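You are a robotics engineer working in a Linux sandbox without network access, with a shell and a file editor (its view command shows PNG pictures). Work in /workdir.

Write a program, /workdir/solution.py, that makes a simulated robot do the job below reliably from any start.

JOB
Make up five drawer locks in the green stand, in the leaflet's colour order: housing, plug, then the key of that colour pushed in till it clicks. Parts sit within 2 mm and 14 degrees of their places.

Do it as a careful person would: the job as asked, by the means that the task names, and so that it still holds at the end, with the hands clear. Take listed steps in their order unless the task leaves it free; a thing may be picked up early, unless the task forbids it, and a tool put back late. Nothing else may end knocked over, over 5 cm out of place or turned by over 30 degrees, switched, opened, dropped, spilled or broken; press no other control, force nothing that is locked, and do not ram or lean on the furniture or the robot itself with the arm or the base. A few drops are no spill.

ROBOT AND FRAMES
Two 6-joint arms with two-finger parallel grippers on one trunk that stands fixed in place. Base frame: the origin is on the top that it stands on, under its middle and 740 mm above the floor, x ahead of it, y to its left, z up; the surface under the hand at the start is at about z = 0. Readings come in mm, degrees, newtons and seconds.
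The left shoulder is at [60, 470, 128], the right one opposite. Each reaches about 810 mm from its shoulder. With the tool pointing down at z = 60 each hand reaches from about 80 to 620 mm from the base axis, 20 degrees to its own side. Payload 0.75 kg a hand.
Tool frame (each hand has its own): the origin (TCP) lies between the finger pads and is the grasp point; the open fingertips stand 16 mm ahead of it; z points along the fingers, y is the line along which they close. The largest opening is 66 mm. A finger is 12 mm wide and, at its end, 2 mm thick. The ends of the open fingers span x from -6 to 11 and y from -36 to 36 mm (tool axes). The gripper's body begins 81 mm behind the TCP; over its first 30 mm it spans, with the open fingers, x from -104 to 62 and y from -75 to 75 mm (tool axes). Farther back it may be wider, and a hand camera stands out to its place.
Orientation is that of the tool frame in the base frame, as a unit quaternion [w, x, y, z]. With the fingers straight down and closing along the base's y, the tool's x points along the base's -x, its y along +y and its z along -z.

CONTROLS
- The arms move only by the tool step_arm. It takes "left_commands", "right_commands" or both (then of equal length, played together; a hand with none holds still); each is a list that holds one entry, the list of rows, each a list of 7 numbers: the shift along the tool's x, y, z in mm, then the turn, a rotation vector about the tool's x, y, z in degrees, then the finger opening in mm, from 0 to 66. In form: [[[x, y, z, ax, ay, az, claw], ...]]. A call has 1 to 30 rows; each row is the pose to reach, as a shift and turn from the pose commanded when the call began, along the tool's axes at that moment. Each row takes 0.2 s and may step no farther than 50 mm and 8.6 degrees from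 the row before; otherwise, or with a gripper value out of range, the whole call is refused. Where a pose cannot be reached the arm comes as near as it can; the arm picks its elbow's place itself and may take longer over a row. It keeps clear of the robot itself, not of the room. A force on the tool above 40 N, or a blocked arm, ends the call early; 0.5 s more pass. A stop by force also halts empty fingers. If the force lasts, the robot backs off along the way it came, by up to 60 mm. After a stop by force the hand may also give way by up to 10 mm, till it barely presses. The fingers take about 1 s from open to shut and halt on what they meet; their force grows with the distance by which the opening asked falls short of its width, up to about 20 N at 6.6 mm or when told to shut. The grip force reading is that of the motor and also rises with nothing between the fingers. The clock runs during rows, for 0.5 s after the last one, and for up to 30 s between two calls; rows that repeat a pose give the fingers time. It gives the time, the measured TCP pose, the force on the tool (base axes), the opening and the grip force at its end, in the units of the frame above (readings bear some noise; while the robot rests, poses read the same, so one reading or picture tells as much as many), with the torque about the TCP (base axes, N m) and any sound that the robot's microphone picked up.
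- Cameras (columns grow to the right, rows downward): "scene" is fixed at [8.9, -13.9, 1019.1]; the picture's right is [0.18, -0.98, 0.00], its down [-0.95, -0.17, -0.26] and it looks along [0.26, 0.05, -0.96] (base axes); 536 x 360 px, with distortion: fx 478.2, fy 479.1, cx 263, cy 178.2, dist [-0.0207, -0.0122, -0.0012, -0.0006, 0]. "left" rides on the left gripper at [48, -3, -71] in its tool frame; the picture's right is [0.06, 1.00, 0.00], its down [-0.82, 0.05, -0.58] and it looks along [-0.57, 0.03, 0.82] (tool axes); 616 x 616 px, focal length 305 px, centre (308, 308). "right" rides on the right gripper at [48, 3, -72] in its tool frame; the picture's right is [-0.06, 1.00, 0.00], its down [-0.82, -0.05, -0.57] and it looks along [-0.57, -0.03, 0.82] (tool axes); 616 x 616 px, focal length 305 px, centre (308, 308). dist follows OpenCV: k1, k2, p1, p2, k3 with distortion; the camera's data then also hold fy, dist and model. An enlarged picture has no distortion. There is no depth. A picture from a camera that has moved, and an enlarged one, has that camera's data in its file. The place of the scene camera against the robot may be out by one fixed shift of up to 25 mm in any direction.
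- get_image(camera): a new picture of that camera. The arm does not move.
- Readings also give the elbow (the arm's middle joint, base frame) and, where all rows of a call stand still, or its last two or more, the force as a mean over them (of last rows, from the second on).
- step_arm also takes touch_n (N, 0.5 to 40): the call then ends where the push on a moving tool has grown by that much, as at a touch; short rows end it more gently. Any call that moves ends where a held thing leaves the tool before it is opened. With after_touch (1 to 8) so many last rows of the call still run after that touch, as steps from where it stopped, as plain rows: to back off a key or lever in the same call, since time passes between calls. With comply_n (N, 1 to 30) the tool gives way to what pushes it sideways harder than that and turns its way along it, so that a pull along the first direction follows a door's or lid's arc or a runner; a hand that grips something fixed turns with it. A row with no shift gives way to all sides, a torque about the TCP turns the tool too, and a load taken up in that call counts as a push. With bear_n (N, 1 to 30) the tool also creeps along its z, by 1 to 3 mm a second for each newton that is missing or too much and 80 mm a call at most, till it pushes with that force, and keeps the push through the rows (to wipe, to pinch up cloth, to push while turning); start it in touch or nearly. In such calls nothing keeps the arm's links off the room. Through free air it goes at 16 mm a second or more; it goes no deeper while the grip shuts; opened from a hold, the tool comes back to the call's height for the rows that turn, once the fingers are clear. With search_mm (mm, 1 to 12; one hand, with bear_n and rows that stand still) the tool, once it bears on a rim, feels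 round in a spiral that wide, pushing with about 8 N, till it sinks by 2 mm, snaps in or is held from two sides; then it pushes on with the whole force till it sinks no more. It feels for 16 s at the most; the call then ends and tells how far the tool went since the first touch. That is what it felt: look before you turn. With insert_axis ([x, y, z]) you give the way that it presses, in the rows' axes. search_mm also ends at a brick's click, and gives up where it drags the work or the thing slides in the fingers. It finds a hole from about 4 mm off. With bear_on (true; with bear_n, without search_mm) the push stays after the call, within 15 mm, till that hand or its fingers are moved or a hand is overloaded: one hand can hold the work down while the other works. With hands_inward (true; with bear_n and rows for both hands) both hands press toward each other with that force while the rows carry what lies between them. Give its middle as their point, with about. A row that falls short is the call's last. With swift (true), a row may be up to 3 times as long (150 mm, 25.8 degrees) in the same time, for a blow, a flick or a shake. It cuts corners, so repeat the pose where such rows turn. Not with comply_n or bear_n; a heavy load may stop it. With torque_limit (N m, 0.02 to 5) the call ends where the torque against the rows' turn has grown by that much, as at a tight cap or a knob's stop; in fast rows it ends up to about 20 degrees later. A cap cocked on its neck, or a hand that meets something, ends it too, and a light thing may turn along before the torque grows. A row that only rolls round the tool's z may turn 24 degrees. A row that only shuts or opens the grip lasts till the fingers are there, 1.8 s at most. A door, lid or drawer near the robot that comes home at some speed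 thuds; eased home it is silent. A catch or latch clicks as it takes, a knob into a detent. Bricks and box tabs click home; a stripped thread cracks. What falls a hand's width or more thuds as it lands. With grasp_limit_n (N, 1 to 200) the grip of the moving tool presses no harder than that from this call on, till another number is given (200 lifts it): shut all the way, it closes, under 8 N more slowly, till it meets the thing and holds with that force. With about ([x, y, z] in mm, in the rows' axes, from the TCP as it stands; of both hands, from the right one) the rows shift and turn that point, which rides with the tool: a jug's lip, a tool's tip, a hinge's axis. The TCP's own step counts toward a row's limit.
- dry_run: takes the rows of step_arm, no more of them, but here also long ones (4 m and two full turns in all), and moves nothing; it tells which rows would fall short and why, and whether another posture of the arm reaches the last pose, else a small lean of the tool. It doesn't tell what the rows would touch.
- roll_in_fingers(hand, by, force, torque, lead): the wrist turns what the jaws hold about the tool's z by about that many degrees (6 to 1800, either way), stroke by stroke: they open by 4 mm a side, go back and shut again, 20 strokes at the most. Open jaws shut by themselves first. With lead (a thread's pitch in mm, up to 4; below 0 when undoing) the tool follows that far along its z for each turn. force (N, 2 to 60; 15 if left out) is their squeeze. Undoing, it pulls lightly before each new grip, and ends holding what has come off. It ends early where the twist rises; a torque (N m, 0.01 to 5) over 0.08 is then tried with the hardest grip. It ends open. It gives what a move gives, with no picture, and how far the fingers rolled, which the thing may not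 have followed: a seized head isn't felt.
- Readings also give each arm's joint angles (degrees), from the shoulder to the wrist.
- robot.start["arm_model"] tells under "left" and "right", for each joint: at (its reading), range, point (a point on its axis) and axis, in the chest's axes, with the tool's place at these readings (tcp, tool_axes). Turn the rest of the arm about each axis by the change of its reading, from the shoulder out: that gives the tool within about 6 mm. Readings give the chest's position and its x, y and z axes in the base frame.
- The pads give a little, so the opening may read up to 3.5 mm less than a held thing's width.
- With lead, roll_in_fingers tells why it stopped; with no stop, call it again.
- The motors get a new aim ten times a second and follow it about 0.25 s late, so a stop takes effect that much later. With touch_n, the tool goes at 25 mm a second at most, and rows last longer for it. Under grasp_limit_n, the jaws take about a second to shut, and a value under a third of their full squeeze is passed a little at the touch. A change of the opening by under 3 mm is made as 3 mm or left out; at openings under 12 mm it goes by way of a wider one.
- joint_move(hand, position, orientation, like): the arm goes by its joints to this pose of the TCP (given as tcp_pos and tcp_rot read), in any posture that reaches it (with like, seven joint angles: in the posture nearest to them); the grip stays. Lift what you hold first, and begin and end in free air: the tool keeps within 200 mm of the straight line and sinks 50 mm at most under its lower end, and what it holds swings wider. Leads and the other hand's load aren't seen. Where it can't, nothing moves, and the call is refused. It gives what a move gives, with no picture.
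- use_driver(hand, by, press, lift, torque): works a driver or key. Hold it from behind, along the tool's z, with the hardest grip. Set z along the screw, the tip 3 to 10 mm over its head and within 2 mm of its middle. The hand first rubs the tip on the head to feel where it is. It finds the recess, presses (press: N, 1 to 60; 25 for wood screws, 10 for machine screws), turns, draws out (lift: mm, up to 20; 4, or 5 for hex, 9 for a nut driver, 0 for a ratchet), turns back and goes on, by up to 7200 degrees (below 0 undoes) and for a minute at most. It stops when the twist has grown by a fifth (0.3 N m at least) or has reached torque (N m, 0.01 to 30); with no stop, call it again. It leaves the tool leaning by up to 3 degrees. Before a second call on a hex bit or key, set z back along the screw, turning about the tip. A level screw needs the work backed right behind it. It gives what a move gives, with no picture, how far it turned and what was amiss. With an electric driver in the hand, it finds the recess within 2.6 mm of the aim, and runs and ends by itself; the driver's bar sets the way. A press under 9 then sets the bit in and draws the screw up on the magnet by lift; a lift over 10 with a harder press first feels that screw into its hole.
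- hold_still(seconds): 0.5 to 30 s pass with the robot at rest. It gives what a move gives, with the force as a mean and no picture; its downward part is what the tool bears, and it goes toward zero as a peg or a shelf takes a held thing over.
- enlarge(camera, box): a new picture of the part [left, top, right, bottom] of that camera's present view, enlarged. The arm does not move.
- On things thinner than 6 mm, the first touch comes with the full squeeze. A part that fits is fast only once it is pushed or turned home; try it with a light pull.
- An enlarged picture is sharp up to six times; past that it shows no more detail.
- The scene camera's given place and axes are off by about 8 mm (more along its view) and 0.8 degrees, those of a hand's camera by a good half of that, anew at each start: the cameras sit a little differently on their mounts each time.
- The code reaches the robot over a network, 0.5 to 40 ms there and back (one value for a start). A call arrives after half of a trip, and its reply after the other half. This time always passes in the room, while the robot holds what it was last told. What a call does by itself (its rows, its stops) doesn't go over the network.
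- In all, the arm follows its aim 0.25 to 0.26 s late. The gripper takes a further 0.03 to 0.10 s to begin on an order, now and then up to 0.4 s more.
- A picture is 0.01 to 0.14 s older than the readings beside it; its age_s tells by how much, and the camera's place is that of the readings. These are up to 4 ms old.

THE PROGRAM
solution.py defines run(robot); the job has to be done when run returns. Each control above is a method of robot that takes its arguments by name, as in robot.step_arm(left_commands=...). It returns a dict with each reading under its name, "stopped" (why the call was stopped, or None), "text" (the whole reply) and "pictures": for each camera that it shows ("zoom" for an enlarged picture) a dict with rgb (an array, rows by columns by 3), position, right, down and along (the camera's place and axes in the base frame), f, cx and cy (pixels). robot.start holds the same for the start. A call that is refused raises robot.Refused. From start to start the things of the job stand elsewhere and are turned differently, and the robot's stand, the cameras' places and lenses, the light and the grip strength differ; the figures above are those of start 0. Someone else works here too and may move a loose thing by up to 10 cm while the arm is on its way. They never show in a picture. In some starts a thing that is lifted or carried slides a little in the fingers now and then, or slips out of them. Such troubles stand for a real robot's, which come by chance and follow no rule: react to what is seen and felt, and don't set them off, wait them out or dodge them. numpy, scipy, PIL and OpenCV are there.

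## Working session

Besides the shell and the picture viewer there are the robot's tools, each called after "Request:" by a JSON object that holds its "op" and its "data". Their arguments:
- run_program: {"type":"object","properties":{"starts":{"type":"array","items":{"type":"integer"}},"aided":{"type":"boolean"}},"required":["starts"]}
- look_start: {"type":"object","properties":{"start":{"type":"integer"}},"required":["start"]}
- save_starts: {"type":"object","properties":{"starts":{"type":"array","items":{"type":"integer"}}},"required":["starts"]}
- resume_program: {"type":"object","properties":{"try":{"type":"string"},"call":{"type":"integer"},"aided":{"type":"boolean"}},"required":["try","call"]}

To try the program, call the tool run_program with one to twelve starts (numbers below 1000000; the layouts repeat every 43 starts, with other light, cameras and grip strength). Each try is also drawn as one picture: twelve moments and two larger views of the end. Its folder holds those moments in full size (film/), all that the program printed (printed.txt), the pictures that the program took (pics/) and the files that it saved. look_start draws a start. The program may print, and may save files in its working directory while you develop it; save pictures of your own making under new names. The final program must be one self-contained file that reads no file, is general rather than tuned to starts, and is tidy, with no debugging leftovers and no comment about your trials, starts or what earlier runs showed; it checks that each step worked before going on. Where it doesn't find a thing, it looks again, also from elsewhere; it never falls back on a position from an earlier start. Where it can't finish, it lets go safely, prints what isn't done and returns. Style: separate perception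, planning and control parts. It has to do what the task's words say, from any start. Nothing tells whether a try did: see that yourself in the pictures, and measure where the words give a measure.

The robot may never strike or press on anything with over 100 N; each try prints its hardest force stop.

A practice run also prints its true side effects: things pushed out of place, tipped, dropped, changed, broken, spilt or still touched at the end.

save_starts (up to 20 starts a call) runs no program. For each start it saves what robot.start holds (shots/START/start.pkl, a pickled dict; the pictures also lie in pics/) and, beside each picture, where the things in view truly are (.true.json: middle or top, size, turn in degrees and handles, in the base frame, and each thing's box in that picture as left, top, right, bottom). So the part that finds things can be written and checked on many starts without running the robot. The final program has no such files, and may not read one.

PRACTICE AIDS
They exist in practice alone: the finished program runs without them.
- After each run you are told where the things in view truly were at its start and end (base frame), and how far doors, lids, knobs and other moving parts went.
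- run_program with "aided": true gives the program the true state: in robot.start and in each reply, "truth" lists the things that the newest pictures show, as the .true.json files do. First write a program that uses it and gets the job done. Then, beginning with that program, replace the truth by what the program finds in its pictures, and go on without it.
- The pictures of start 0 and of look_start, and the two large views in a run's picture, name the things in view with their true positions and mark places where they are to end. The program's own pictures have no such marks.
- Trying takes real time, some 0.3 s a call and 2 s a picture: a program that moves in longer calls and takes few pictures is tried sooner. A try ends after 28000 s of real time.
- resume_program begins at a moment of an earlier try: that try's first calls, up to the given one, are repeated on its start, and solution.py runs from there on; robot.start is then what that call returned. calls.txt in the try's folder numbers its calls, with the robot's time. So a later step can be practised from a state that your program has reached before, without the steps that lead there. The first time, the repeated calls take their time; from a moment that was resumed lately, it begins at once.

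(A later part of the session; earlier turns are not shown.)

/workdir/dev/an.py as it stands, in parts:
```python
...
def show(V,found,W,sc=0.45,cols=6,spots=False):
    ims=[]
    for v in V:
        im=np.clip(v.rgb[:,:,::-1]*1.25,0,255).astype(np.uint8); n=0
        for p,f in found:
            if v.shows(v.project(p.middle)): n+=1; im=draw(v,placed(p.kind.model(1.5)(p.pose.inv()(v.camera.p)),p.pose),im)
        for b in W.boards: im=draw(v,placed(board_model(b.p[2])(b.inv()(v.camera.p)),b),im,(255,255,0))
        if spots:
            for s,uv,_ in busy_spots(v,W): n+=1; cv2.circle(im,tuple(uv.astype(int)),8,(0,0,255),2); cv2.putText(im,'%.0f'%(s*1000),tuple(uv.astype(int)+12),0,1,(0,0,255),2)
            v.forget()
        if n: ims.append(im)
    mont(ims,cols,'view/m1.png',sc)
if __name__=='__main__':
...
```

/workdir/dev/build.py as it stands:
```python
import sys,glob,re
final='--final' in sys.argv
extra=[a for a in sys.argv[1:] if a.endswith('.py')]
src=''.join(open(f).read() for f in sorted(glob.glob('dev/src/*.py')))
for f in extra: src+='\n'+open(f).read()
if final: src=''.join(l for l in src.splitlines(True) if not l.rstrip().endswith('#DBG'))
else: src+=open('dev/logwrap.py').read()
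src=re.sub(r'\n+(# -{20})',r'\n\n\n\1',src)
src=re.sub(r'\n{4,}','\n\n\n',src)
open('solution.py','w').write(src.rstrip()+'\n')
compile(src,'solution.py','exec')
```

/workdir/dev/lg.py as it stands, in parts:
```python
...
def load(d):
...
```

Request:
{"op": "run_program", "data": {"starts": [1000,1001,1002,1003,1004,1005,1006,1007,1008,1009]}}

```text
start 1000: the program ran to its end; ended at 926 s after 770 calls; force stops 0; side effects: none; picture: runs/042_start1000/film.png
truly, at the start (base frame, mm): drawer lock housing middle [223.0, 177.0, 24.0], turned 30.0 degrees; green-capped plug middle [390.0, 320.0, 17.0], turned -117.0 degrees; drawer lock housing middle [227.0, 24.0, 12.0], turned 147.0 degrees; blue-capped plug middle [251.0, 389.0, 17.0], turned -118.0 degrees; drawer lock housing middle [279.0, 205.0, 12.0], turned -91.0 degrees; white-capped plug middle [161.0, 73.0, 17.0], turned 32.0 degrees; drawer lock housing middle [183.0, 249.0, 12.0], turned -43.0 degrees; red-capped plug middle [428.0, 353.0, 17.0], turned -121.0 degrees; drawer lock housing middle [361.0, -27.0, 12.0], turned -70.0 degrees; yellow-capped plug middle [137.0, 35.0, 17.0], turned 155.0 degrees; green key middle [282.0, -331.0, 31.0], turned -73.0 degrees; blue key middle [314.0, -434.0, 31.0], turned -73.0 degrees; white key middle [293.0, -365.0, 31.0], turned -73.0 degrees; red key middle [272.0, -296.0, 31.0], turned -73.0 degrees; yellow key middle [304.0, -399.0, 31.0], turned -73.0 degrees; sealed carton middle [620.0, -496.0, 98.0], turned -91.0 degrees
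truly, at the end (base frame, mm): drawer lock housing middle [265.0, -30.0, 35.0], turned 90.0 degrees; drawer lock housing middle [265.0, -80.0, 35.0], turned -90.0 degrees; drawer lock housing middle [265.0, 20.0, 35.0], turned -90.0 degrees; white-capped plug middle [265.0, -30.0, 34.0], turned 92.0 degrees; drawer lock housing middle [265.0, 70.0, 35.0], turned 90.0 degrees; red-capped plug middle [265.0, -80.0, 34.0], turned -88.0 degrees; drawer lock housing middle [265.0, -130.0, 35.0], turned -89.0 degrees; yellow-capped plug middle [265.0, -130.0, 34.0], turned 89.0 degrees; green key middle [266.0, 70.0, 51.0], turned -90.0 degrees; blue key middle [265.0, 20.0, 50.0], turned 88.0 degrees; white key middle [266.0, -29.0, 50.0], turned -88.0 degrees; red key middle [266.0, -79.0, 50.0], turned -88.0 degrees; yellow key middle [265.0, -130.0, 50.0], turned 89.0 degrees; key holder middle [290.0, -367.0, 16.0], turned -72.0 degrees; plug holder middle [335.0, 260.0, 12.0], turned -90.0 degrees; shell board middle [235.0, 260.0, 6.0], turned -90.0 degrees
the right arm was stopped: stopped in row 15 (right hand): the held thing left the tool; the commanded pose is now the measured one
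All five locks are made up.

start 1001: the program ran to its end; ended at 951 s after 781 calls; force stops 0; side effects: none; picture: runs/042_start1001/film.png
truly, at the start (base frame, mm): drawer lock housing middle [399.0, 372.0, 12.0], turned -154.0 degrees; green-capped plug middle [328.0, 341.0, 17.0], turned -163.0 degrees; drawer lock housing middle [268.0, 10.0, 12.0], turned -24.0 degrees; blue-capped plug middle [449.0, 252.0, 17.0], turned 148.0 degrees; drawer lock housing middle [449.0, 182.0, 12.0], turned 84.0 degrees; white-capped plug middle [336.0, 226.0, 17.0], turned 141.0 degrees; drawer lock housing middle [224.0, 357.0, 12.0], turned -142.0 degrees; red-capped plug middle [459.0, -39.0, 17.0], turned 21.0 degrees; drawer lock housing middle [216.0, 59.0, 12.0], turned 41.0 degrees; yellow-capped plug middle [462.0, 314.0, 17.0], turned -54.0 degrees; green key middle [394.0, -308.0, 31.0], turned -104.0 degrees; blue key middle [367.0, -413.0, 31.0], turned -104.0 degrees; white key middle [385.0, -343.0, 31.0], turned -104.0 degrees; red key middle [403.0, -273.0, 31.0], turned -104.0 degrees; yellow key middle [376.0, -378.0, 31.0], turned -104.0 degrees; sealed carton middle [670.0, -546.0, 98.0], turned -91.0 degrees
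truly, at the end (base frame, mm): drawer lock housing middle [315.0, -180.0, 35.0], turned 90.0 degrees; blue-capped plug middle [315.0, -30.0, 34.0], turned -90.0 degrees; drawer lock housing middle [315.0, -80.0, 35.0], turned 91.0 degrees; white-capped plug middle [316.0, -80.0, 34.0], turned 93.0 degrees; drawer lock housing middle [315.0, -30.0, 35.0], turned 90.0 degrees; red-capped plug middle [315.0, -130.0, 34.0], turned -89.0 degrees; drawer lock housing middle [315.0, -130.0, 35.0], turned -90.0 degrees; yellow-capped plug middle [315.0, -180.0, 34.0], turned 93.0 degrees; green key middle [316.0, 20.0, 50.0], turned -87.0 degrees; blue key middle [315.0, -30.0, 50.0], turned -91.0 degrees; white key middle [316.0, -80.0, 50.0], turned -86.0 degrees; red key middle [315.0, -131.0, 50.0], turned -89.0 degrees; yellow key middle [314.0, -180.0, 50.0], turned -87.0 degrees; key holder middle [385.0, -342.0, 16.0], turned -105.0 degrees; shell board middle [285.0, 210.0, 6.0], turned -90.0 degrees; plug holder middle [385.0, 210.0, 12.0], turned -90.0 degrees
a housing is no longer where it was seen
All five locks are made up.

start 1002: the program ran to its end; ended at 850 s after 675 calls; force stops 0; side effects: none; picture: runs/042_start1002/film.png
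truly, at the start (base frame, mm): drawer lock housing middle [334.0, 55.0, 12.0], turned 8.0 degrees; green-capped plug middle [296.0, 418.0, 17.0], turned -99.0 degrees; drawer lock housing middle [169.0, -37.0, 12.0], turned 33.0 degrees; blue-capped plug middle [185.0, 380.0, 17.0], turned 80.0 degrees; drawer lock housing middle [220.0, 183.0, 24.0], turned 138.0 degrees; white-capped plug middle [232.0, -61.0, 17.0], turned 104.0 degrees; drawer lock housing middle [262.0, 363.0, 12.0], turned 159.0 degrees; red-capped plug middle [159.0, 233.0, 17.0], turned 65.0 degrees; drawer lock housing middle [160.0, 164.0, 12.0], turned -136.0 degrees; yellow-capped plug middle [405.0, 172.0, 17.0], turned -99.0 degrees; blue key middle [338.0, -422.0, 31.0], turned -52.0 degrees; white key middle [294.0, -366.0, 31.0], turned -52.0 degrees; yellow key middle [316.0, -394.0, 31.0], turned -52.0 degrees; leaflet middle [556.0, 20.0, 133.0], turned -88.0 degrees; plug holder middle [335.0, 260.0, 12.0], turned -90.0 degrees; shell board middle [234.0, 250.0, 6.0], turned -84.0 degrees
truly, at the end (base frame, mm): drawer lock housing middle [265.0, -80.0, 35.0], turned -90.0 degrees; drawer lock housing middle [265.0, -130.0, 35.0], turned -90.0 degrees; blue-capped plug middle [265.0, 19.0, 34.0], turned 93.0 degrees; drawer lock housing middle [265.0, 20.0, 35.0], turned -90.0 degrees; white-capped plug middle [265.0, -30.0, 34.0], turned -88.0 degrees; red-capped plug middle [266.0, -80.0, 34.0], turned 91.0 degrees; drawer lock housing middle [265.0, -30.0, 35.0], turned -91.0 degrees; yellow-capped plug middle [266.0, -130.0, 34.0], turned -89.0 degrees; green key middle [265.0, 70.0, 50.0], turned 88.0 degrees; blue key middle [265.0, 20.0, 51.0], turned 93.0 degrees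; white key middle [265.0, -31.0, 50.0], turned 92.0 degrees; red key middle [266.0, -80.0, 50.0], turned -89.0 degrees; yellow key middle [266.0, -130.0, 50.0], turned 91.0 degrees; key holder middle [293.0, -367.0, 16.0], turned -52.0 degrees; plug holder middle [335.0, 260.0, 12.0], turned -90.0 degrees; shell board middle [234.0, 250.0, 6.0], turned -84.0 degrees
All five locks are made up.

start 1003: the program ran to its end; ended at 863 s after 724 calls; force stops 0; side effects: none; picture: runs/042_start1003/film.png
truly, at the start (base frame, mm): drawer lock housing middle [452.0, 108.0, 12.0], turned -127.0 degrees; green-capped plug middle [396.0, 357.0, 17.0], turned -64.0 degrees; drawer lock housing middle [227.0, 355.0, 12.0], turned -51.0 degrees; blue-capped plug middle [402.0, -27.0, 17.0], turned 80.0 degrees; drawer lock housing middle [333.0, 162.0, 12.0], turned 142.0 degrees; red-capped plug middle [215.0, 308.0, 17.0], turned 179.0 degrees; drawer lock housing middle [212.0, 45.0, 12.0], turned -16.0 degrees; yellow-capped plug middle [198.0, 251.0, 17.0], turned -28.0 degrees; green key middle [429.0, -218.0, 31.0], turned -106.0 degrees; blue key middle [398.0, -321.0, 31.0], turned -106.0 degrees; white key middle [419.0, -252.0, 31.0], turned -106.0 degrees; red key middle [439.0, -183.0, 31.0], turned -106.0 degrees; yellow key middle [408.0, -287.0, 31.0], turned -106.0 degrees; shell board middle [285.0, 210.0, 6.0], turned -90.0 degrees; plug holder middle [385.0, 210.0, 12.0], turned -90.0 degrees; key holder middle [419.0, -252.0, 16.0], turned -106.0 degrees
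truly, at the end (base frame, mm): drawer lock housing middle [315.0, -130.0, 35.0], turned -90.0 degrees; drawer lock housing middle [315.0, 20.0, 35.0], turned -90.0 degrees; blue-capped plug middle [316.0, -30.0, 34.0], turned 87.0 degrees; drawer lock housing middle [315.0, -80.0, 35.0], turned 90.0 degrees; white-capped plug middle [316.0, -80.0, 34.0], turned 94.0 degrees; drawer lock housing middle [315.0, -30.0, 35.0], turned 89.0 degrees; red-capped plug middle [315.0, -131.0, 34.0], turned 88.0 degrees; drawer lock housing middle [315.0, -180.0, 35.0], turned -90.0 degrees; yellow-capped plug middle [315.0, -181.0, 34.0], turned -88.0 degrees; green key middle [315.0, 20.0, 50.0], turned 91.0 degrees; blue key middle [316.0, -30.0, 50.0], turned -93.0 degrees; white key middle [316.0, -80.0, 50.0], turned -86.0 degrees; red key middle [315.0, -131.0, 50.0], turned -92.0 degrees; yellow key middle [315.0, -181.0, 50.0], turned -88.0 degrees; key holder middle [414.0, -255.0, 16.0], turned -108.0 degrees; shell board middle [285.0, 210.0, 6.0], turned -90.0 degrees
All five locks are made up.

start 1004: the program ran to its end; ended at 845 s after 681 calls; force stops 0; side effects: none; picture: runs/042_start1004/film.png
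truly, at the start (base frame, mm): drawer lock housing middle [175.0, 17.0, 12.0], turned -20.0 degrees; green-capped plug middle [101.0, 208.0, 29.0], turned -46.0 degrees; drawer lock housing middle [343.0, 143.0, 12.0], turned 4.0 degrees; blue-capped plug middle [292.0, 56.0, 17.0], turned 137.0 degrees; drawer lock housing middle [307.0, 3.0, 12.0], turned -171.0 degrees; white-capped plug middle [370.0, 204.0, 17.0], turned 157.0 degrees; drawer lock housing middle [144.0, 345.0, 12.0], turned 70.0 degrees; red-capped plug middle [340.0, -51.0, 17.0], turned -61.0 degrees; drawer lock housing middle [136.0, 85.0, 12.0], turned 135.0 degrees; yellow-capped plug middle [250.0, 268.0, 17.0], turned -152.0 degrees; green key middle [289.0, -337.0, 31.0], turned -74.0 degrees; blue key middle [319.0, -440.0, 31.0], turned -74.0 degrees; white key middle [299.0, -371.0, 31.0], turned -74.0 degrees; red key middle [279.0, -302.0, 31.0], turned -74.0 degrees; yellow key middle [309.0, -406.0, 31.0], turned -74.0 degrees; leaflet middle [523.0, -92.0, 133.0], turned -89.0 degrees
truly, at the end (base frame, mm): drawer lock housing middle [215.0, -130.0, 35.0], turned -90.0 degrees; drawer lock housing middle [215.0, -30.0, 35.0], turned 90.0 degrees; blue-capped plug middle [215.0, -30.0, 34.0], turned -90.0 degrees; drawer lock housing middle [215.0, -180.0, 35.0], turned 91.0 degrees; white-capped plug middle [215.0, -80.0, 34.0], turned -87.0 degrees; drawer lock housing middle [215.0, 20.0, 35.0], turned -90.0 degrees; red-capped plug middle [215.0, -130.0, 34.0], turned -91.0 degrees; drawer lock housing middle [215.0, -80.0, 35.0], turned 90.0 degrees; yellow-capped plug middle [215.0, -180.0, 34.0], turned 89.0 degrees; green key middle [215.0, 20.0, 51.0], turned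 -89.0 degrees; blue key middle [215.0, -30.0, 50.0], turned 90.0 degrees; white key middle [215.0, -80.0, 50.0], turned -86.0 degrees; red key middle [215.0, -130.0, 51.0], turned -91.0 degrees; yellow key middle [215.0, -180.0, 50.0], turned 89.0 degrees; key holder middle [297.0, -371.0, 16.0], turned -76.0 degrees; sealed carton middle [570.0, -546.0, 98.0], turned -91.0 degrees
All five locks are made up.

start 1005: the program ran to its end; ended at 847 s after 712 calls; force stops 0; side effects: none; picture: runs/042_start1005/film.png
truly, at the start (base frame, mm): drawer lock housing middle [256.0, 225.0, 12.0], turned 110.0 degrees; green-capped plug middle [186.0, 90.0, 17.0], turned 154.0 degrees; drawer lock housing middle [243.0, 368.0, 12.0], turned -62.0 degrees; blue-capped plug middle [448.0, 178.0, 17.0], turned -125.0 degrees; drawer lock housing middle [281.0, 69.0, 12.0], turned 179.0 degrees; white-capped plug middle [190.0, 186.0, 17.0], turned -10.0 degrees; drawer lock housing middle [313.0, 495.0, 12.0], turned -109.0 degrees; red-capped plug middle [448.0, 315.0, 17.0], turned 99.0 degrees; drawer lock housing middle [270.0, 479.0, 12.0], turned 65.0 degrees; yellow-capped plug middle [458.0, 103.0, 17.0], turned -27.0 degrees; green key middle [287.0, -177.0, 31.0], turned -116.0 degrees; blue key middle [239.0, -274.0, 31.0], turned -116.0 degrees; white key middle [271.0, -209.0, 31.0], turned -116.0 degrees; red key middle [303.0, -145.0, 31.0], turned -116.0 degrees; yellow key middle [255.0, -242.0, 31.0], turned -116.0 degrees; plug holder middle [385.0, 360.0, 12.0], turned -90.0 degrees
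truly, at the end (base frame, mm): drawer lock housing middle [315.0, 20.0, 35.0], turned 90.0 degrees; drawer lock housing middle [315.0, 70.0, 35.0], turned -90.0 degrees; blue-capped plug middle [315.0, 120.0, 34.0], turned -91.0 degrees; drawer lock housing middle [315.0, -30.0, 35.0], turned -90.0 degrees; white-capped plug middle [316.0, 70.0, 34.0], turned 92.0 degrees; drawer lock housing middle [315.0, 170.0, 35.0], turned -91.0 degrees; red-capped plug middle [315.0, 20.0, 34.0], turned 89.0 degrees; drawer lock housing middle [315.0, 120.0, 35.0], turned 91.0 degrees; yellow-capped plug middle [315.0, -30.0, 34.0], turned 92.0 degrees; green key middle [314.0, 170.0, 50.0], turned 90.0 degrees; blue key middle [315.0, 120.0, 50.0], turned -91.0 degrees; white key middle [315.0, 70.0, 50.0], turned -90.0 degrees; red key middle [316.0, 20.0, 50.0], turned -92.0 degrees; yellow key middle [315.0, -30.0, 51.0], turned -87.0 degrees; shell board middle [285.0, 356.0, 6.0], turned -75.0 degrees; plug holder middle [385.0, 360.0, 12.0], turned -90.0 degrees
a housing is no longer where it was seen
All five locks are made up.

start 1006: the program ran to its end; ended at 1032 s after 840 calls; force stops 0; side effects: none; picture: runs/042_start1006/film.png
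truly, at the start (base frame, mm): drawer lock housing middle [343.0, 320.0, 12.0], turned 107.0 degrees; green-capped plug middle [230.0, 330.0, 17.0], turned 73.0 degrees; drawer lock housing middle [113.0, 83.0, 12.0], turned 146.0 degrees; blue-capped plug middle [186.0, 211.0, 29.0], turned 45.0 degrees; drawer lock housing middle [217.0, 96.0, 10.0], turned 0.0 degrees; white-capped plug middle [229.0, 139.0, 29.0], turned 157.0 degrees; drawer lock housing middle [304.0, 58.0, 12.0], turned -121.0 degrees; red-capped plug middle [89.0, 6.0, 17.0], turned 121.0 degrees; drawer lock housing middle [182.0, -10.0, 12.0], turned -99.0 degrees; yellow-capped plug middle [111.0, 332.0, 7.0], turned -163.0 degrees; green key middle [118.0, -226.0, 31.0], turned -123.0 degrees; blue key middle [59.0, -316.0, 31.0], turned -123.0 degrees; white key middle [99.0, -256.0, 31.0], turned -123.0 degrees; red key middle [138.0, -195.0, 31.0], turned -123.0 degrees; yellow key middle [79.0, -286.0, 31.0], turned -123.0 degrees; leaflet middle [501.0, -142.0, 133.0], turned -90.0 degrees
truly, at the end (base frame, mm): drawer lock housing middle [215.0, -80.0, 35.0], turned 90.0 degrees; drawer lock housing middle [215.0, -30.0, 35.0], turned 90.0 degrees; white-capped plug middle [215.0, -80.0, 34.0], turned 89.0 degrees; drawer lock housing middle [215.0, -130.0, 35.0], turned -90.0 degrees; red-capped plug middle [215.0, -130.0, 34.0], turned 89.0 degrees; drawer lock housing middle [215.0, -180.0, 35.0], turned -90.0 degrees; yellow-capped plug middle [215.0, -180.0, 34.0], turned -87.0 degrees; green key middle [215.0, 20.0, 50.0], turned -90.0 degrees; blue key middle [214.0, -31.0, 50.0], turned 91.0 degrees; white key middle [215.0, -80.0, 51.0], turned -91.0 degrees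; red key middle [215.0, -129.0, 50.0], turned -92.0 degrees; yellow key middle [215.0, -180.0, 50.0], turned -85.0 degrees; sealed carton middle [570.0, -546.0, 98.0], turned -91.0 degrees; plug holder middle [285.0, 210.0, 12.0], turned -90.0 degrees; key holder middle [100.0, -250.0, 16.0], turned -123.0 degrees; shell board middle [180.0, 210.0, 6.0], turned -66.0 degrees
the fingers missed a key
All five locks are made up.

start 1007: the program ran to its end; ended at 938 s after 800 calls; force stops 0; side effects: none; picture: runs/042_start1007/film.png
truly, at the start (base frame, mm): drawer lock housing middle [223.0, 232.0, 24.0], turned -111.0 degrees; green-capped plug middle [321.0, 303.0, 17.0], turned -121.0 degrees; drawer lock housing middle [441.0, 8.0, 12.0], turned 25.0 degrees; blue-capped plug middle [250.0, 311.0, 29.0], turned 162.0 degrees; drawer lock housing middle [449.0, 285.0, 12.0], turned -148.0 degrees; white-capped plug middle [275.0, 381.0, 17.0], turned -153.0 degrees; drawer lock housing middle [443.0, -57.0, 12.0], turned -156.0 degrees; red-capped plug middle [349.0, -69.0, 17.0], turned 134.0 degrees; drawer lock housing middle [202.0, 82.0, 12.0], turned -155.0 degrees; yellow-capped plug middle [368.0, -24.0, 17.0], turned -83.0 degrees; green key middle [379.0, -253.0, 31.0], turned -106.0 degrees; blue key middle [349.0, -357.0, 31.0], turned -106.0 degrees; white key middle [369.0, -288.0, 31.0], turned -106.0 degrees; red key middle [390.0, -218.0, 31.0], turned -106.0 degrees; yellow key middle [359.0, -322.0, 31.0], turned -106.0 degrees; plug holder middle [385.0, 210.0, 12.0], turned -90.0 degrees
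truly, at the end (base frame, mm): drawer lock housing middle [315.0, -30.0, 35.0], turned -90.0 degrees; drawer lock housing middle [315.0, -130.0, 35.0], turned 90.0 degrees; blue-capped plug middle [315.0, -30.0, 34.0], turned 93.0 degrees; drawer lock housing middle [315.0, 20.0, 35.0], turned -90.0 degrees; white-capped plug middle [315.0, -80.0, 34.0], turned 88.0 degrees; drawer lock housing middle [315.0, -180.0, 35.0], turned 91.0 degrees; red-capped plug middle [314.0, -130.0, 34.0], turned -89.0 degrees; drawer lock housing middle [315.0, -80.0, 35.0], turned 91.0 degrees; yellow-capped plug middle [315.0, -180.0, 34.0], turned -86.0 degrees; green key middle [316.0, 20.0, 50.0], turned -92.0 degrees; blue key middle [315.0, -30.0, 50.0], turned -86.0 degrees; white key middle [315.0, -80.0, 50.0], turned -91.0 degrees; red key middle [314.0, -131.0, 50.0], turned -91.0 degrees; yellow key middle [315.0, -180.0, 50.0], turned -85.0 degrees; key holder middle [364.0, -291.0, 16.0], turned -106.0 degrees; shell board middle [220.0, 234.0, 6.0], turned -122.0 degrees
All five locks are made up.

start 1008: the program ran to its end; ended at 818 s after 683 calls; force stops 0; side effects: none; picture: runs/042_start1008/film.png
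truly, at the start (base frame, mm): drawer lock housing middle [445.0, 289.0, 12.0], turned -68.0 degrees; green-capped plug middle [279.0, 96.0, 17.0], turned -88.0 degrees; drawer lock housing middle [363.0, 376.0, 12.0], turned -63.0 degrees; blue-capped plug middle [443.0, 112.0, 17.0], turned -123.0 degrees; drawer lock housing middle [275.0, 64.0, 10.0], turned -3.0 degrees; white-capped plug middle [355.0, 93.0, 17.0], turned -23.0 degrees; drawer lock housing middle [193.0, 310.0, 12.0], turned 70.0 degrees; red-capped plug middle [354.0, 45.0, 17.0], turned -3.0 degrees; drawer lock housing middle [442.0, 228.0, 12.0], turned 20.0 degrees; yellow-capped plug middle [447.0, -55.0, 17.0], turned -80.0 degrees; green key middle [203.0, -234.0, 31.0], turned -69.0 degrees; blue key middle [241.0, -335.0, 31.0], turned -69.0 degrees; white key middle [216.0, -267.0, 31.0], turned -69.0 degrees; red key middle [190.0, -200.0, 31.0], turned -69.0 degrees; yellow key middle [228.0, -301.0, 31.0], turned -69.0 degrees; key holder middle [216.0, -267.0, 16.0], turned -69.0 degrees
truly, at the end (base frame, mm): drawer lock housing middle [315.0, -80.0, 35.0], turned -90.0 degrees; drawer lock housing middle [315.0, 20.0, 35.0], turned -90.0 degrees; blue-capped plug middle [316.0, -30.0, 34.0], turned 90.0 degrees; drawer lock housing middle [315.0, -180.0, 35.0], turned 90.0 degrees; white-capped plug middle [315.0, -80.0, 34.0], turned -92.0 degrees; drawer lock housing middle [315.0, -30.0, 35.0], turned 92.0 degrees; red-capped plug middle [316.0, -130.0, 34.0], turned 85.0 degrees; drawer lock housing middle [315.0, -130.0, 35.0], turned 89.0 degrees; yellow-capped plug middle [315.0, -180.0, 34.0], turned -89.0 degrees; green key middle [316.0, 20.0, 50.0], turned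 -85.0 degrees; blue key middle [316.0, -30.0, 50.0], turned -90.0 degrees; white key middle [314.0, -80.0, 50.0], turned -92.0 degrees; red key middle [316.0, -130.0, 50.0], turned -95.0 degrees; yellow key middle [315.0, -180.0, 51.0], turned -88.0 degrees; key holder middle [212.0, -268.0, 16.0], turned -70.0 degrees; shell board middle [200.0, 234.0, 6.0], turned -110.0 degrees
All five locks are made up.

start 1009: the program ran to its end; ended at 965 s after 797 calls; force stops 0; side effects: none; picture: runs/042_start1009/film.png
truly, at the start (base frame, mm): drawer lock housing middle [279.0, 452.0, 12.0], turned -43.0 degrees; green-capped plug middle [140.0, 335.0, 17.0], turned 20.0 degrees; drawer lock housing middle [315.0, 188.0, 12.0], turned 7.0 degrees; blue-capped plug middle [362.0, 197.0, 17.0], turned -18.0 degrees; drawer lock housing middle [148.0, 38.0, 12.0], turned -49.0 degrees; white-capped plug middle [304.0, 243.0, 17.0], turned -140.0 degrees; drawer lock housing middle [402.0, 106.0, 12.0], turned 1.0 degrees; red-capped plug middle [410.0, 353.0, 17.0], turned -32.0 degrees; drawer lock housing middle [341.0, 1.0, 12.0], turned -40.0 degrees; yellow-capped plug middle [181.0, 139.0, 17.0], turned 91.0 degrees; green key middle [324.0, -144.0, 31.0], turned -119.0 degrees; blue key middle [272.0, -239.0, 31.0], turned -119.0 degrees; white key middle [306.0, -175.0, 31.0], turned -119.0 degrees; red key middle [341.0, -112.0, 31.0], turned -119.0 degrees; yellow key middle [289.0, -207.0, 31.0], turned -119.0 degrees; sealed carton middle [620.0, -396.0, 98.0], turned -91.0 degrees
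truly, at the end (base frame, mm): drawer lock housing middle [265.0, 170.0, 35.0], turned -90.0 degrees; drawer lock housing middle [265.0, 120.0, 35.0], turned -90.0 degrees; blue-capped plug middle [265.0, 120.0, 34.0], turned 90.0 degrees; drawer lock housing middle [265.0, 20.0, 35.0], turned -90.0 degrees; white-capped plug middle [266.0, 70.0, 34.0], turned -94.0 degrees; drawer lock housing middle [265.0, 70.0, 35.0], turned 90.0 degrees; red-capped plug middle [265.0, 20.0, 34.0], turned -89.0 degrees; drawer lock housing middle [265.0, -30.0, 35.0], turned -90.0 degrees; yellow-capped plug middle [265.0, -30.0, 34.0], turned 92.0 degrees; green key middle [266.0, 170.0, 50.0], turned 91.0 degrees; blue key middle [266.0, 120.0, 50.0], turned -88.0 degrees; white key middle [265.0, 70.0, 51.0], turned -94.0 degrees; red key middle [265.0, 20.0, 50.0], turned -88.0 degrees; yellow key middle [266.0, -29.0, 50.0], turned -88.0 degrees; shell board middle [235.0, 360.0, 6.0], turned -90.0 degrees; plug holder middle [335.0, 360.0, 12.0], turned -90.0 degrees
the right arm was stopped: stopped in row 7 (right hand): the held thing left the tool; the commanded pose is now the measured one
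All five locks are made up.
```

```bash
cd /workdir && python3 - <<'E'
import json,glob
for s in range(1000,1010):
    k=s%43; T={}
    for f in glob.glob('shots/%d/pics/*.true.json'%k)+glob.glob('shots/%d/pics/*.true.json'%(k+43)):
        for t in json.load(open(f))['things']:
            if 'board' in t['name'] or 'holder' in t['name']: T[t['name']]=(t['centre'][:2],t.get('turn',t.get('yaw')))
    print(s,k,T)
E
ls runs/042_start1006 runs/042_start1006/film; python3 - <<'E'
import cv2,glob,numpy as np
im=cv2.imread('/workdir/runs/042_start1006/film.png'); print(im.shape)
E
```

```text
1000 11 {'plug holder': ([335.0, 260.0], -90.0)}
1001 12 {}
1002 13 {'plug holder': ([335.0, 260.0], -90.0), 'shell board': ([234.0, 250.0], -84.0), 'key holder': ([294.0, -366.0], -52.0)}
1003 14 {'key holder': ([419.0, -252.0], -106.0), 'shell board': ([285.0, 210.0], -90.0)}
1004 15 {}
1005 16 {'key holder': ([271.0, -209.0], -116.0)}
1006 17 {}
1007 18 {'plug holder': ([385.0, 210.0], -90.0)}
1008 19 {'plug holder': ([385.0, 210.0], -90.0)}
1009 20 {'plug holder': ([335.0, 360.0], -90.0)}
runs/042_start1006:
calls.txt
film
film.png
pics
printed.txt
solution.py

runs/042_start1006/film:
00_0s.png
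01_43s.png
02_74s.png
03_141s.png
04_177s.png
05_255s.png
06_318s.png
07_438s.png
08_540s.png
09_744s.png
10_870s.png
11_1032s.png
(1000, 1280, 3)
```

View /workdir/runs/042_start1006/film.png

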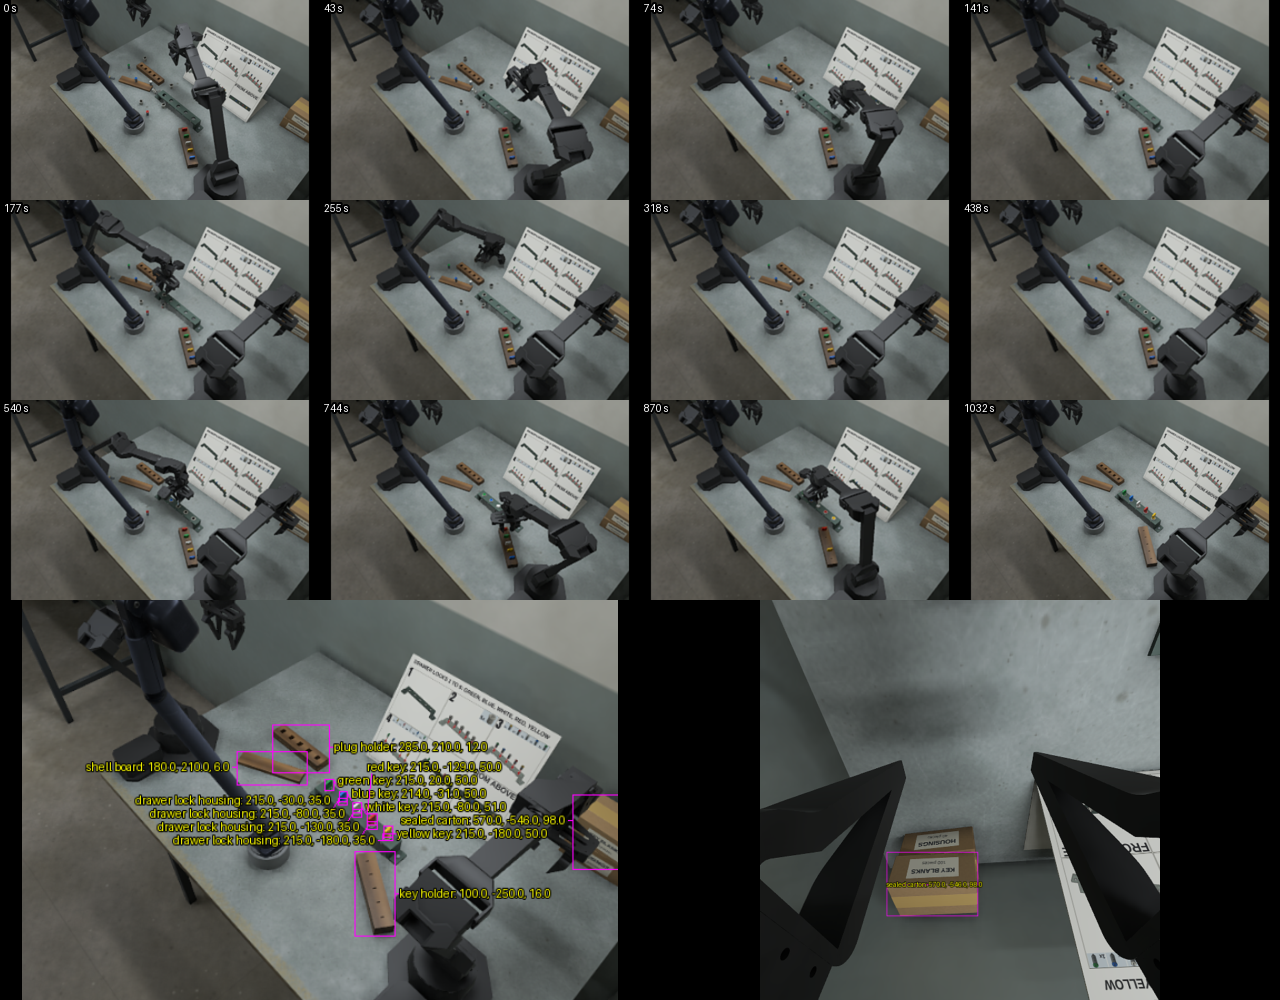

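```bash
cd /workdir && export OMP_NUM_THREADS=1 OPENBLAS_NUM_THREADS=1 && cat > dev/t67.py <<'E'
import cv2,glob,sys,numpy as np
# last close view of each try
ims=[]
for d in sorted(glob.glob('runs/%s_start*'%sys.argv[1])):
    f=sorted(glob.glob(d+'/film/11_*.png'))[0]; im=cv2.imread(f); h,w=im.shape[:2]
    im=cv2.resize(im[int(.2*h):int(.85*h),int(.3*w):int(.85*w)],(330,290),interpolation=cv2.INTER_CUBIC)
    cv2.putText(im,d.split('start')[1],(4,18),0,.6,(0,255,255),2); ims.append(im)
while len(ims)%4: ims.append(ims[0]*0)
cv2.imwrite('view/m1.png',np.vstack([np.hstack(ims[i:i+4]) for i in range(0,len(ims),4)]))
E
python3 dev/t67.py 042; ls runs/042_start1006/pics | wc -l; ls runs/042_start1006/pics | tail -4; tail -3 runs/042_start1006/calls.txt; awk '$2>690 && $2<1000 && $4!="step_arm"' runs/042_start1006/calls.txt | awk '{printf "%s@%s:%s ",$1,$2,substr($4,1,3)}' | cut -c1-1200
```

```text
358
874_zoom.json
874_zoom.png
890_zoom.json
890_zoom.png
838 1026.6 s step_arm
839 1026.6 s enlarge
840 1031.9 s step_arm
557@692.7:enl 567@705.6:enl 568@707.4:dry 572@710.2:enl 581@719.2:enl 583@721.6:enl 586@724.6:enl 597@735.6:enl 599@739.4:enl 600@744.3:dry 605@748.0:enl 615@757.6:enl 617@760.9:enl 621@764.4:enl 630@772.8:enl 645@787.1:enl 647@794.2:enl 648@796.8:dry 652@799.5:enl 662@809.0:enl 664@815.5:enl 668@819.1:enl 684@834.4:enl 686@838.0:enl 687@842.9:dry 691@845.9:enl 699@853.7:enl 701@856.3:enl 706@861.2:enl 722@876.6:enl 724@880.5:enl 725@884.5:dry 729@887.2:enl 738@895.9:enl 740@898.2:enl 745@903.0:enl 763@920.2:enl 765@924.7:enl 766@930.5:dry 770@933.3:enl 783@950.3:enl 784@950.4:enl 785@950.4:enl 787@951.8:enl 788@951.8:enl 789@951.8:enl 791@953.2:enl 792@953.3:enl 793@953.3:enl 795@954.7:enl 796@954.7:enl 797@954.7:enl 799@956.4:enl 800@956.4:enl 801@956.4:enl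 803@989.1:enl 804@993.7:dry 808@996.5:enl 
```

View /workdir/view/m1.png

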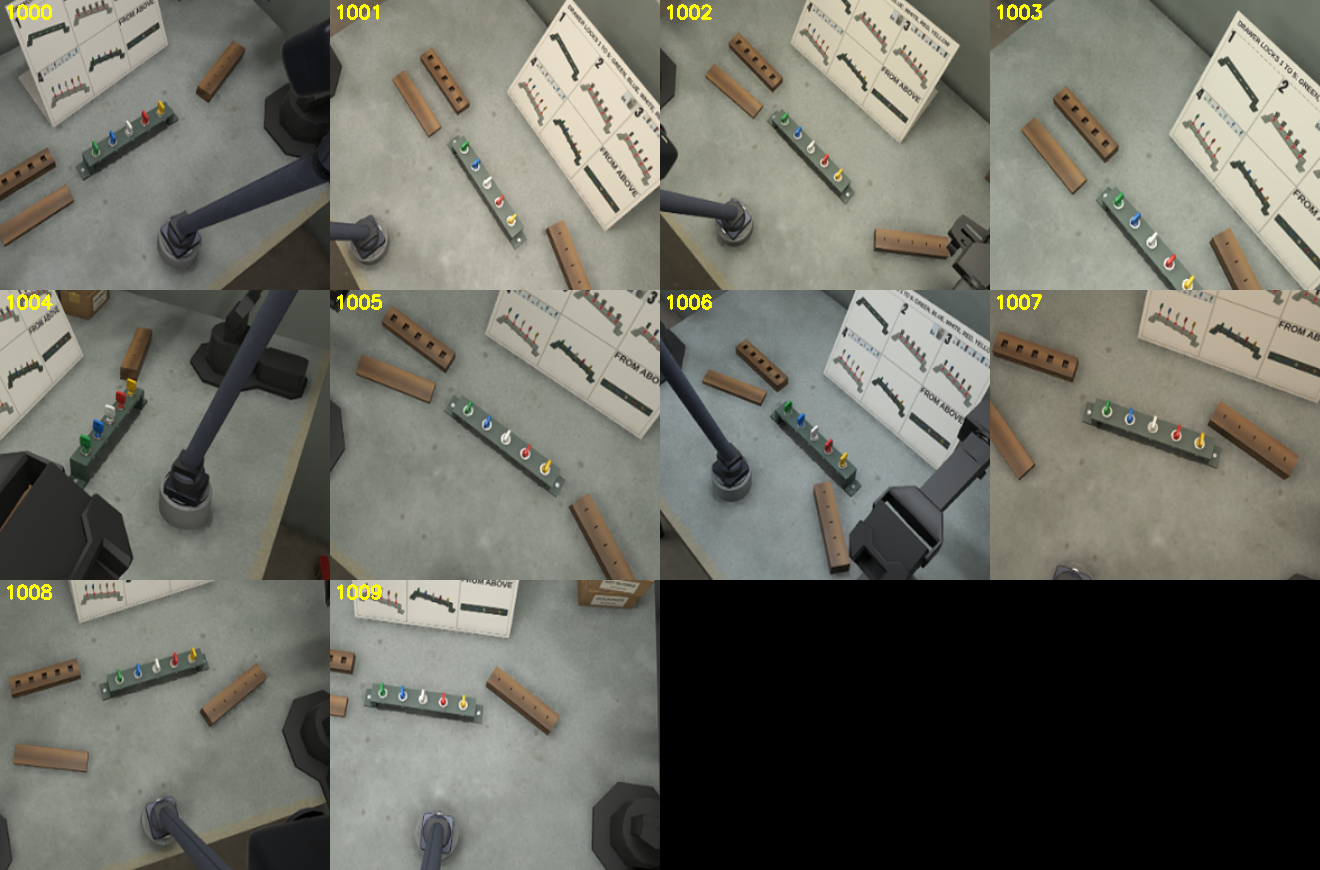

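```bash
cd /workdir && python3 - <<'E'
import cv2,glob,numpy as np,re
d='runs/042_start1006'
calls=[l.split() for l in open(d+'/calls.txt')]
pc=[int(c[0]) for c in calls if c[3] in('enlarge','get_image')]
fs=[f for f in sorted(glob.glob(d+'/pics/*.png')) if not re.search('/000_',f)]
print(len(pc),len(fs))
m=dict(zip(pc[::-1],fs[::-1]))
ims=[cv2.putText(cv2.resize(cv2.imread(m[c]),(400,400)),str(c),(4,20),0,.7,(0,0,255),2) for c in (765,770,803,808)]
cv2.imwrite('view/m1.png',np.hstack(ims))
E
sed -n 768,784p runs/042_start1006/calls.txt | tr '\n' ';'
```

```text
176 176
768 932.4 s step_arm;769 933.3 s step_arm;770 933.3 s enlarge;771 934.6 s step_arm;772 935.5 s step_arm;773 936.4 s step_arm;774 937.3 s step_arm;775 938.2 s step_arm;776 939.2 s step_arm;777 940.1 s step_arm;778 941.0 s step_arm;779 942.5 s step_arm;780 943.6 s step_arm;781 944.5 s step_arm;782 950.3 s step_arm;783 950.3 s enlarge;784 950.4 s enlarge;
```

View /workdir/view/m1.png

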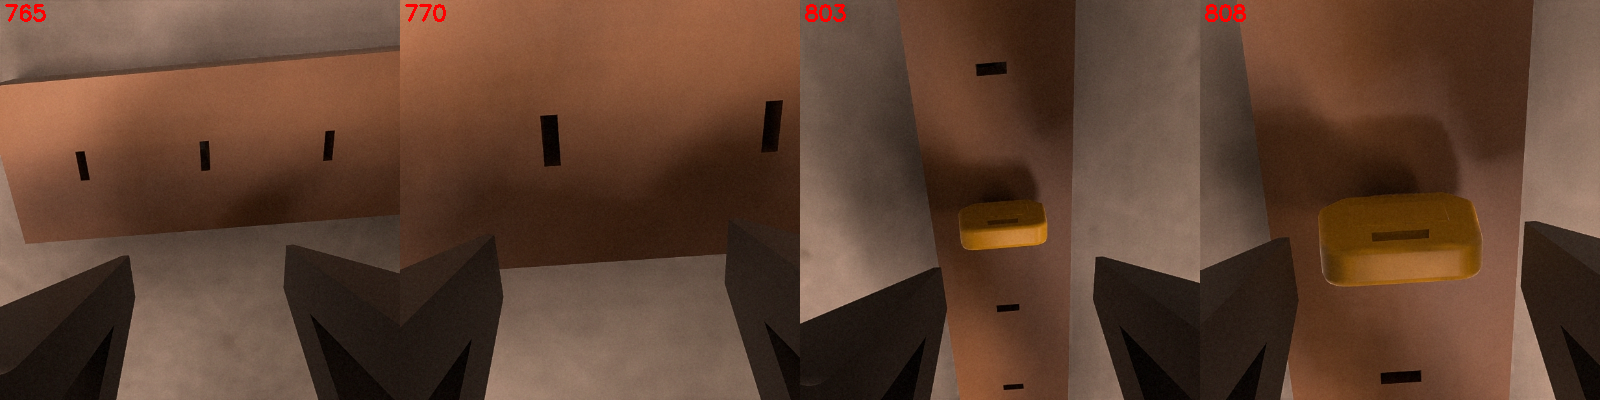

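```bash
cd /workdir && sed -n '/^def merged/,/^def find_fallen/p;/^def sort_out/,/^$/p' dev/src/35_find.py | head -75; sed -n '/^def sort_out/,/^def /p' dev/src/35_find.py | tail -32
```

```text
def merged(found, known):
    """The new finds that count and the known parts that they leave; a weak find doesn't oust a better one."""
    def outdoes(new, old):
        alike = new.kind is old.kind and new.misfits.get(old.colour, 0) < WORST_MISFIT
        return new.support >= min(old.support, FIRM_SUPPORT if alike else SURE_SUPPORT + 0.05)

    found = [new for new in found if all(outdoes(new, old) for old in known if clash(new, old))]
    return found, [old for old in known if old.lock or not any(clash(old, new) for new in found)]


def sort_out(parts, world, fresh=()):
def sort_out(parts, world, fresh=()):
    """Those finds that best make up what is still to be fitted, each plug and key with a colour of its own."""
    """Those finds that best make up what is still to be fitted, each plug and key with a colour of its own."""
    kept = []
    kept = []
    for kind in KINDS:
    for kind in KINDS:
        found = [part for part in parts if part.kind is kind]
        found = [part for part in parts if part.kind is kind]
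        colours = [lock.colour for lock in world.locks if kind not in lock.parts]
        colours = [lock.colour for lock in world.locks if kind not in lock.parts]
        misfits = np.reshape([[part.misfits[colour] for colour in colours] for part in found], (len(found), len(colours)))
        misfits = np.reshape([[part.misfits[colour] for colour in colours] for part in found], (len(found), len(colours)))
        worst = np.array([min(WORST_MISFIT, min(part.misfits.values()) + 0.5) for part in found])
        worst = np.array([min(WORST_MISFIT, min(part.misfits.values()) + 0.5) for part in found])
        trust = np.array([part.support + (part in fresh and part.support > FIRM_SUPPORT) for part in found])
        trust = np.array([part.support + (part in fresh and part.support > FIRM_SUPPORT) for part in found])
        gains = np.where(misfits < worst[:, None], 2 + trust[:, None] - np.maximum(misfits, 0.8), 0)
        gains = np.where(misfits < worst[:, None], 2 + trust[:, None] - np.maximum(misfits, 0.8), 0)
        for k, j in zip(*linear_sum_assignment(-gains)):
        for k, j in zip(*linear_sum_assignment(-gains)):
            if gains[k, j] > 0:
            if gains[k, j] > 0:
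                found[k].colour = colours[j]
                found[k].colour = colours[j]
                kept.append(found[k])
                kept.append(found[k])
    return kept + [part for part in parts if part.kind is HOUSING and part.support > FIRM_SUPPORT and part not in kept]
    return kept + [part for part in parts if part.kind is HOUSING and part.support > FIRM_SUPPORT and part not in kept]



def locate(view, kind, guess, slack, seated=False, possible=lambda pose: True):
    """Fits a part that lies within some slack of a guess: mm across the line of sight and along it, degrees of tilt and turn."""
    across, along, tilt, spin = slack
    model, coarse = kind.model(seated=seated), kind.model(2.0, seated=seated)
    random = np.random.default_rng(0)
    steps = random.normal(size=(2500, 3)) * across + random.normal(size=(2500, 1)) * along * unit(guess.p - view.camera.p)
    turns = guess.R @ turn(random.normal(size=(2500, 3)) * [tilt, tilt, spin])
    edges = coarse(guess.inv()(view.camera.p))
    starts = hunt(view, edges, guess.p + steps, turns, [0.8, along / 2, tilt / 2, spin / 2], [1.2, 0.9, 0.6], 3, 800)
    loose = np.r_[[max(across, along)] * 3, tilt, tilt, spin]
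    fine = [0.7, 0.5, 0.35, 0.3]
    fits = [fit_edges([(view, model)], start, loose, [1, *fine], guess) for start in starts]
    fits += [fit_edges([(view, model)], guess, loose, reaches) for reaches in ([2.5, 2, 1.5, 1, *fine], fine)]
    return best_fit((fit for fit in fits if possible(fit.pose)), default=Fit(guess))


def swung_guesses(view, tool, held):
    """The poses, of all to which a key can swing and slide between the pads, in which it best matches a view."""
    coarse, shifts, guesses = KEY.model(2.0), square_grid(16.0, 2.0)[:, [0, 2, 1]] @ tool.R.T, []
    for lean in range(-180, 180, 10):
        pose = tool * Pose(PADS, about(EY, lean)) * held.shifted(-held(mark_of(KEY)))
        edges = coarse(pose.inv()(view.camera.p))
        scores = match(view, edges, *spread_out([pose], shifts), 1.5 * view.scale(pose.p))
        guesses.append((scores.max() * np.sqrt(len(edges)), pose.shifted(shifts[scores.argmax()])))
    return [pose for _, pose in sorted(guesses, key=lambda guess: -guess[0])[:6]]


def find_held(view, tool, width, kind, held):
    """The pose in the tool frame of a part that may have slid or pivoted between the pads since it was held thus; or None.

    A key that leaves the fingers closer together than its bow would is held by its corners, and may hang any way.
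    """
def sort_out(parts, world, fresh=()):
    """Those finds that best make up what is still to be fitted, each plug and key with a colour of its own."""
    kept = []
    for kind in KINDS:
        found = [part for part in parts if part.kind is kind]
        colours = [lock.colour for lock in world.locks if kind not in lock.parts]
        misfits = np.reshape([[part.misfits[colour] for colour in colours] for part in found], (len(found), len(colours)))
        worst = np.array([min(WORST_MISFIT, min(part.misfits.values()) + 0.5) for part in found])
        trust = np.array([part.support + (part in fresh and part.support > FIRM_SUPPORT) for part in found])
        gains = np.where(misfits < worst[:, None], 2 + trust[:, None] - np.maximum(misfits, 0.8), 0)
        for k, j in zip(*linear_sum_assignment(-gains)):
            if gains[k, j] > 0:
                found[k].colour = colours[j]
                kept.append(found[k])
    return kept + [part for part in parts if part.kind is HOUSING and part.support > FIRM_SUPPORT and part not in kept]


def locate(view, kind, guess, slack, seated=False, possible=lambda pose: True):
```

```bash
cd /workdir && python3 dev/build.py && tail -3 solution.py
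```

```text
        _run(_Logged(robot))
    finally:
        pickle.dump(_LOG, open('log.pkl', 'wb'))
```

Request:
{"op": "run_program", "data": {"starts": [1006], "aided": true}}

```text
start 1006: the program ran to its end; ended at 975 s after 798 calls; force stops 0; side effects: none; picture: runs/043_start1006/film.png
truly, at the start (base frame, mm): drawer lock housing middle [343.0, 320.0, 12.0], turned 107.0 degrees; green-capped plug middle [230.0, 330.0, 17.0], turned 73.0 degrees; drawer lock housing middle [113.0, 83.0, 12.0], turned 146.0 degrees; blue-capped plug middle [186.0, 211.0, 29.0], turned 45.0 degrees; drawer lock housing middle [217.0, 96.0, 10.0], turned 0.0 degrees; white-capped plug middle [229.0, 139.0, 29.0], turned 157.0 degrees; drawer lock housing middle [304.0, 58.0, 12.0], turned -121.0 degrees; red-capped plug middle [89.0, 6.0, 17.0], turned 121.0 degrees; drawer lock housing middle [182.0, -10.0, 12.0], turned -99.0 degrees; yellow-capped plug middle [111.0, 332.0, 7.0], turned -163.0 degrees; green key middle [118.0, -226.0, 31.0], turned -123.0 degrees; blue key middle [59.0, -316.0, 31.0], turned -123.0 degrees; white key middle [99.0, -256.0, 31.0], turned -123.0 degrees; red key middle [138.0, -195.0, 31.0], turned -123.0 degrees; yellow key middle [79.0, -286.0, 31.0], turned -123.0 degrees; leaflet middle [501.0, -142.0, 133.0], turned -90.0 degrees
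truly, at the end (base frame, mm): drawer lock housing middle [215.0, -80.0, 35.0], turned 90.0 degrees; drawer lock housing middle [215.0, -30.0, 35.0], turned 89.0 degrees; white-capped plug middle [215.0, -80.0, 34.0], turned 89.0 degrees; drawer lock housing middle [215.0, -130.0, 35.0], turned -90.0 degrees; red-capped plug middle [215.0, -130.0, 34.0], turned 90.0 degrees; drawer lock housing middle [215.0, -180.0, 35.0], turned -91.0 degrees; yellow-capped plug middle [215.0, -180.0, 34.0], turned -90.0 degrees; green key middle [215.0, 19.0, 50.0], turned -89.0 degrees; blue key middle [214.0, -30.0, 51.0], turned 90.0 degrees; white key middle [215.0, -80.0, 50.0], turned -92.0 degrees; red key middle [214.0, -130.0, 50.0], turned -90.0 degrees; yellow key middle [216.0, -180.0, 51.0], turned -90.0 degrees; sealed carton middle [570.0, -546.0, 98.0], turned -91.0 degrees; plug holder middle [285.0, 210.0, 12.0], turned -90.0 degrees; key holder middle [99.0, -250.0, 16.0], turned -123.0 degrees; shell board middle [180.0, 210.0, 6.0], turned -66.0 degrees
All five locks are made up.
```

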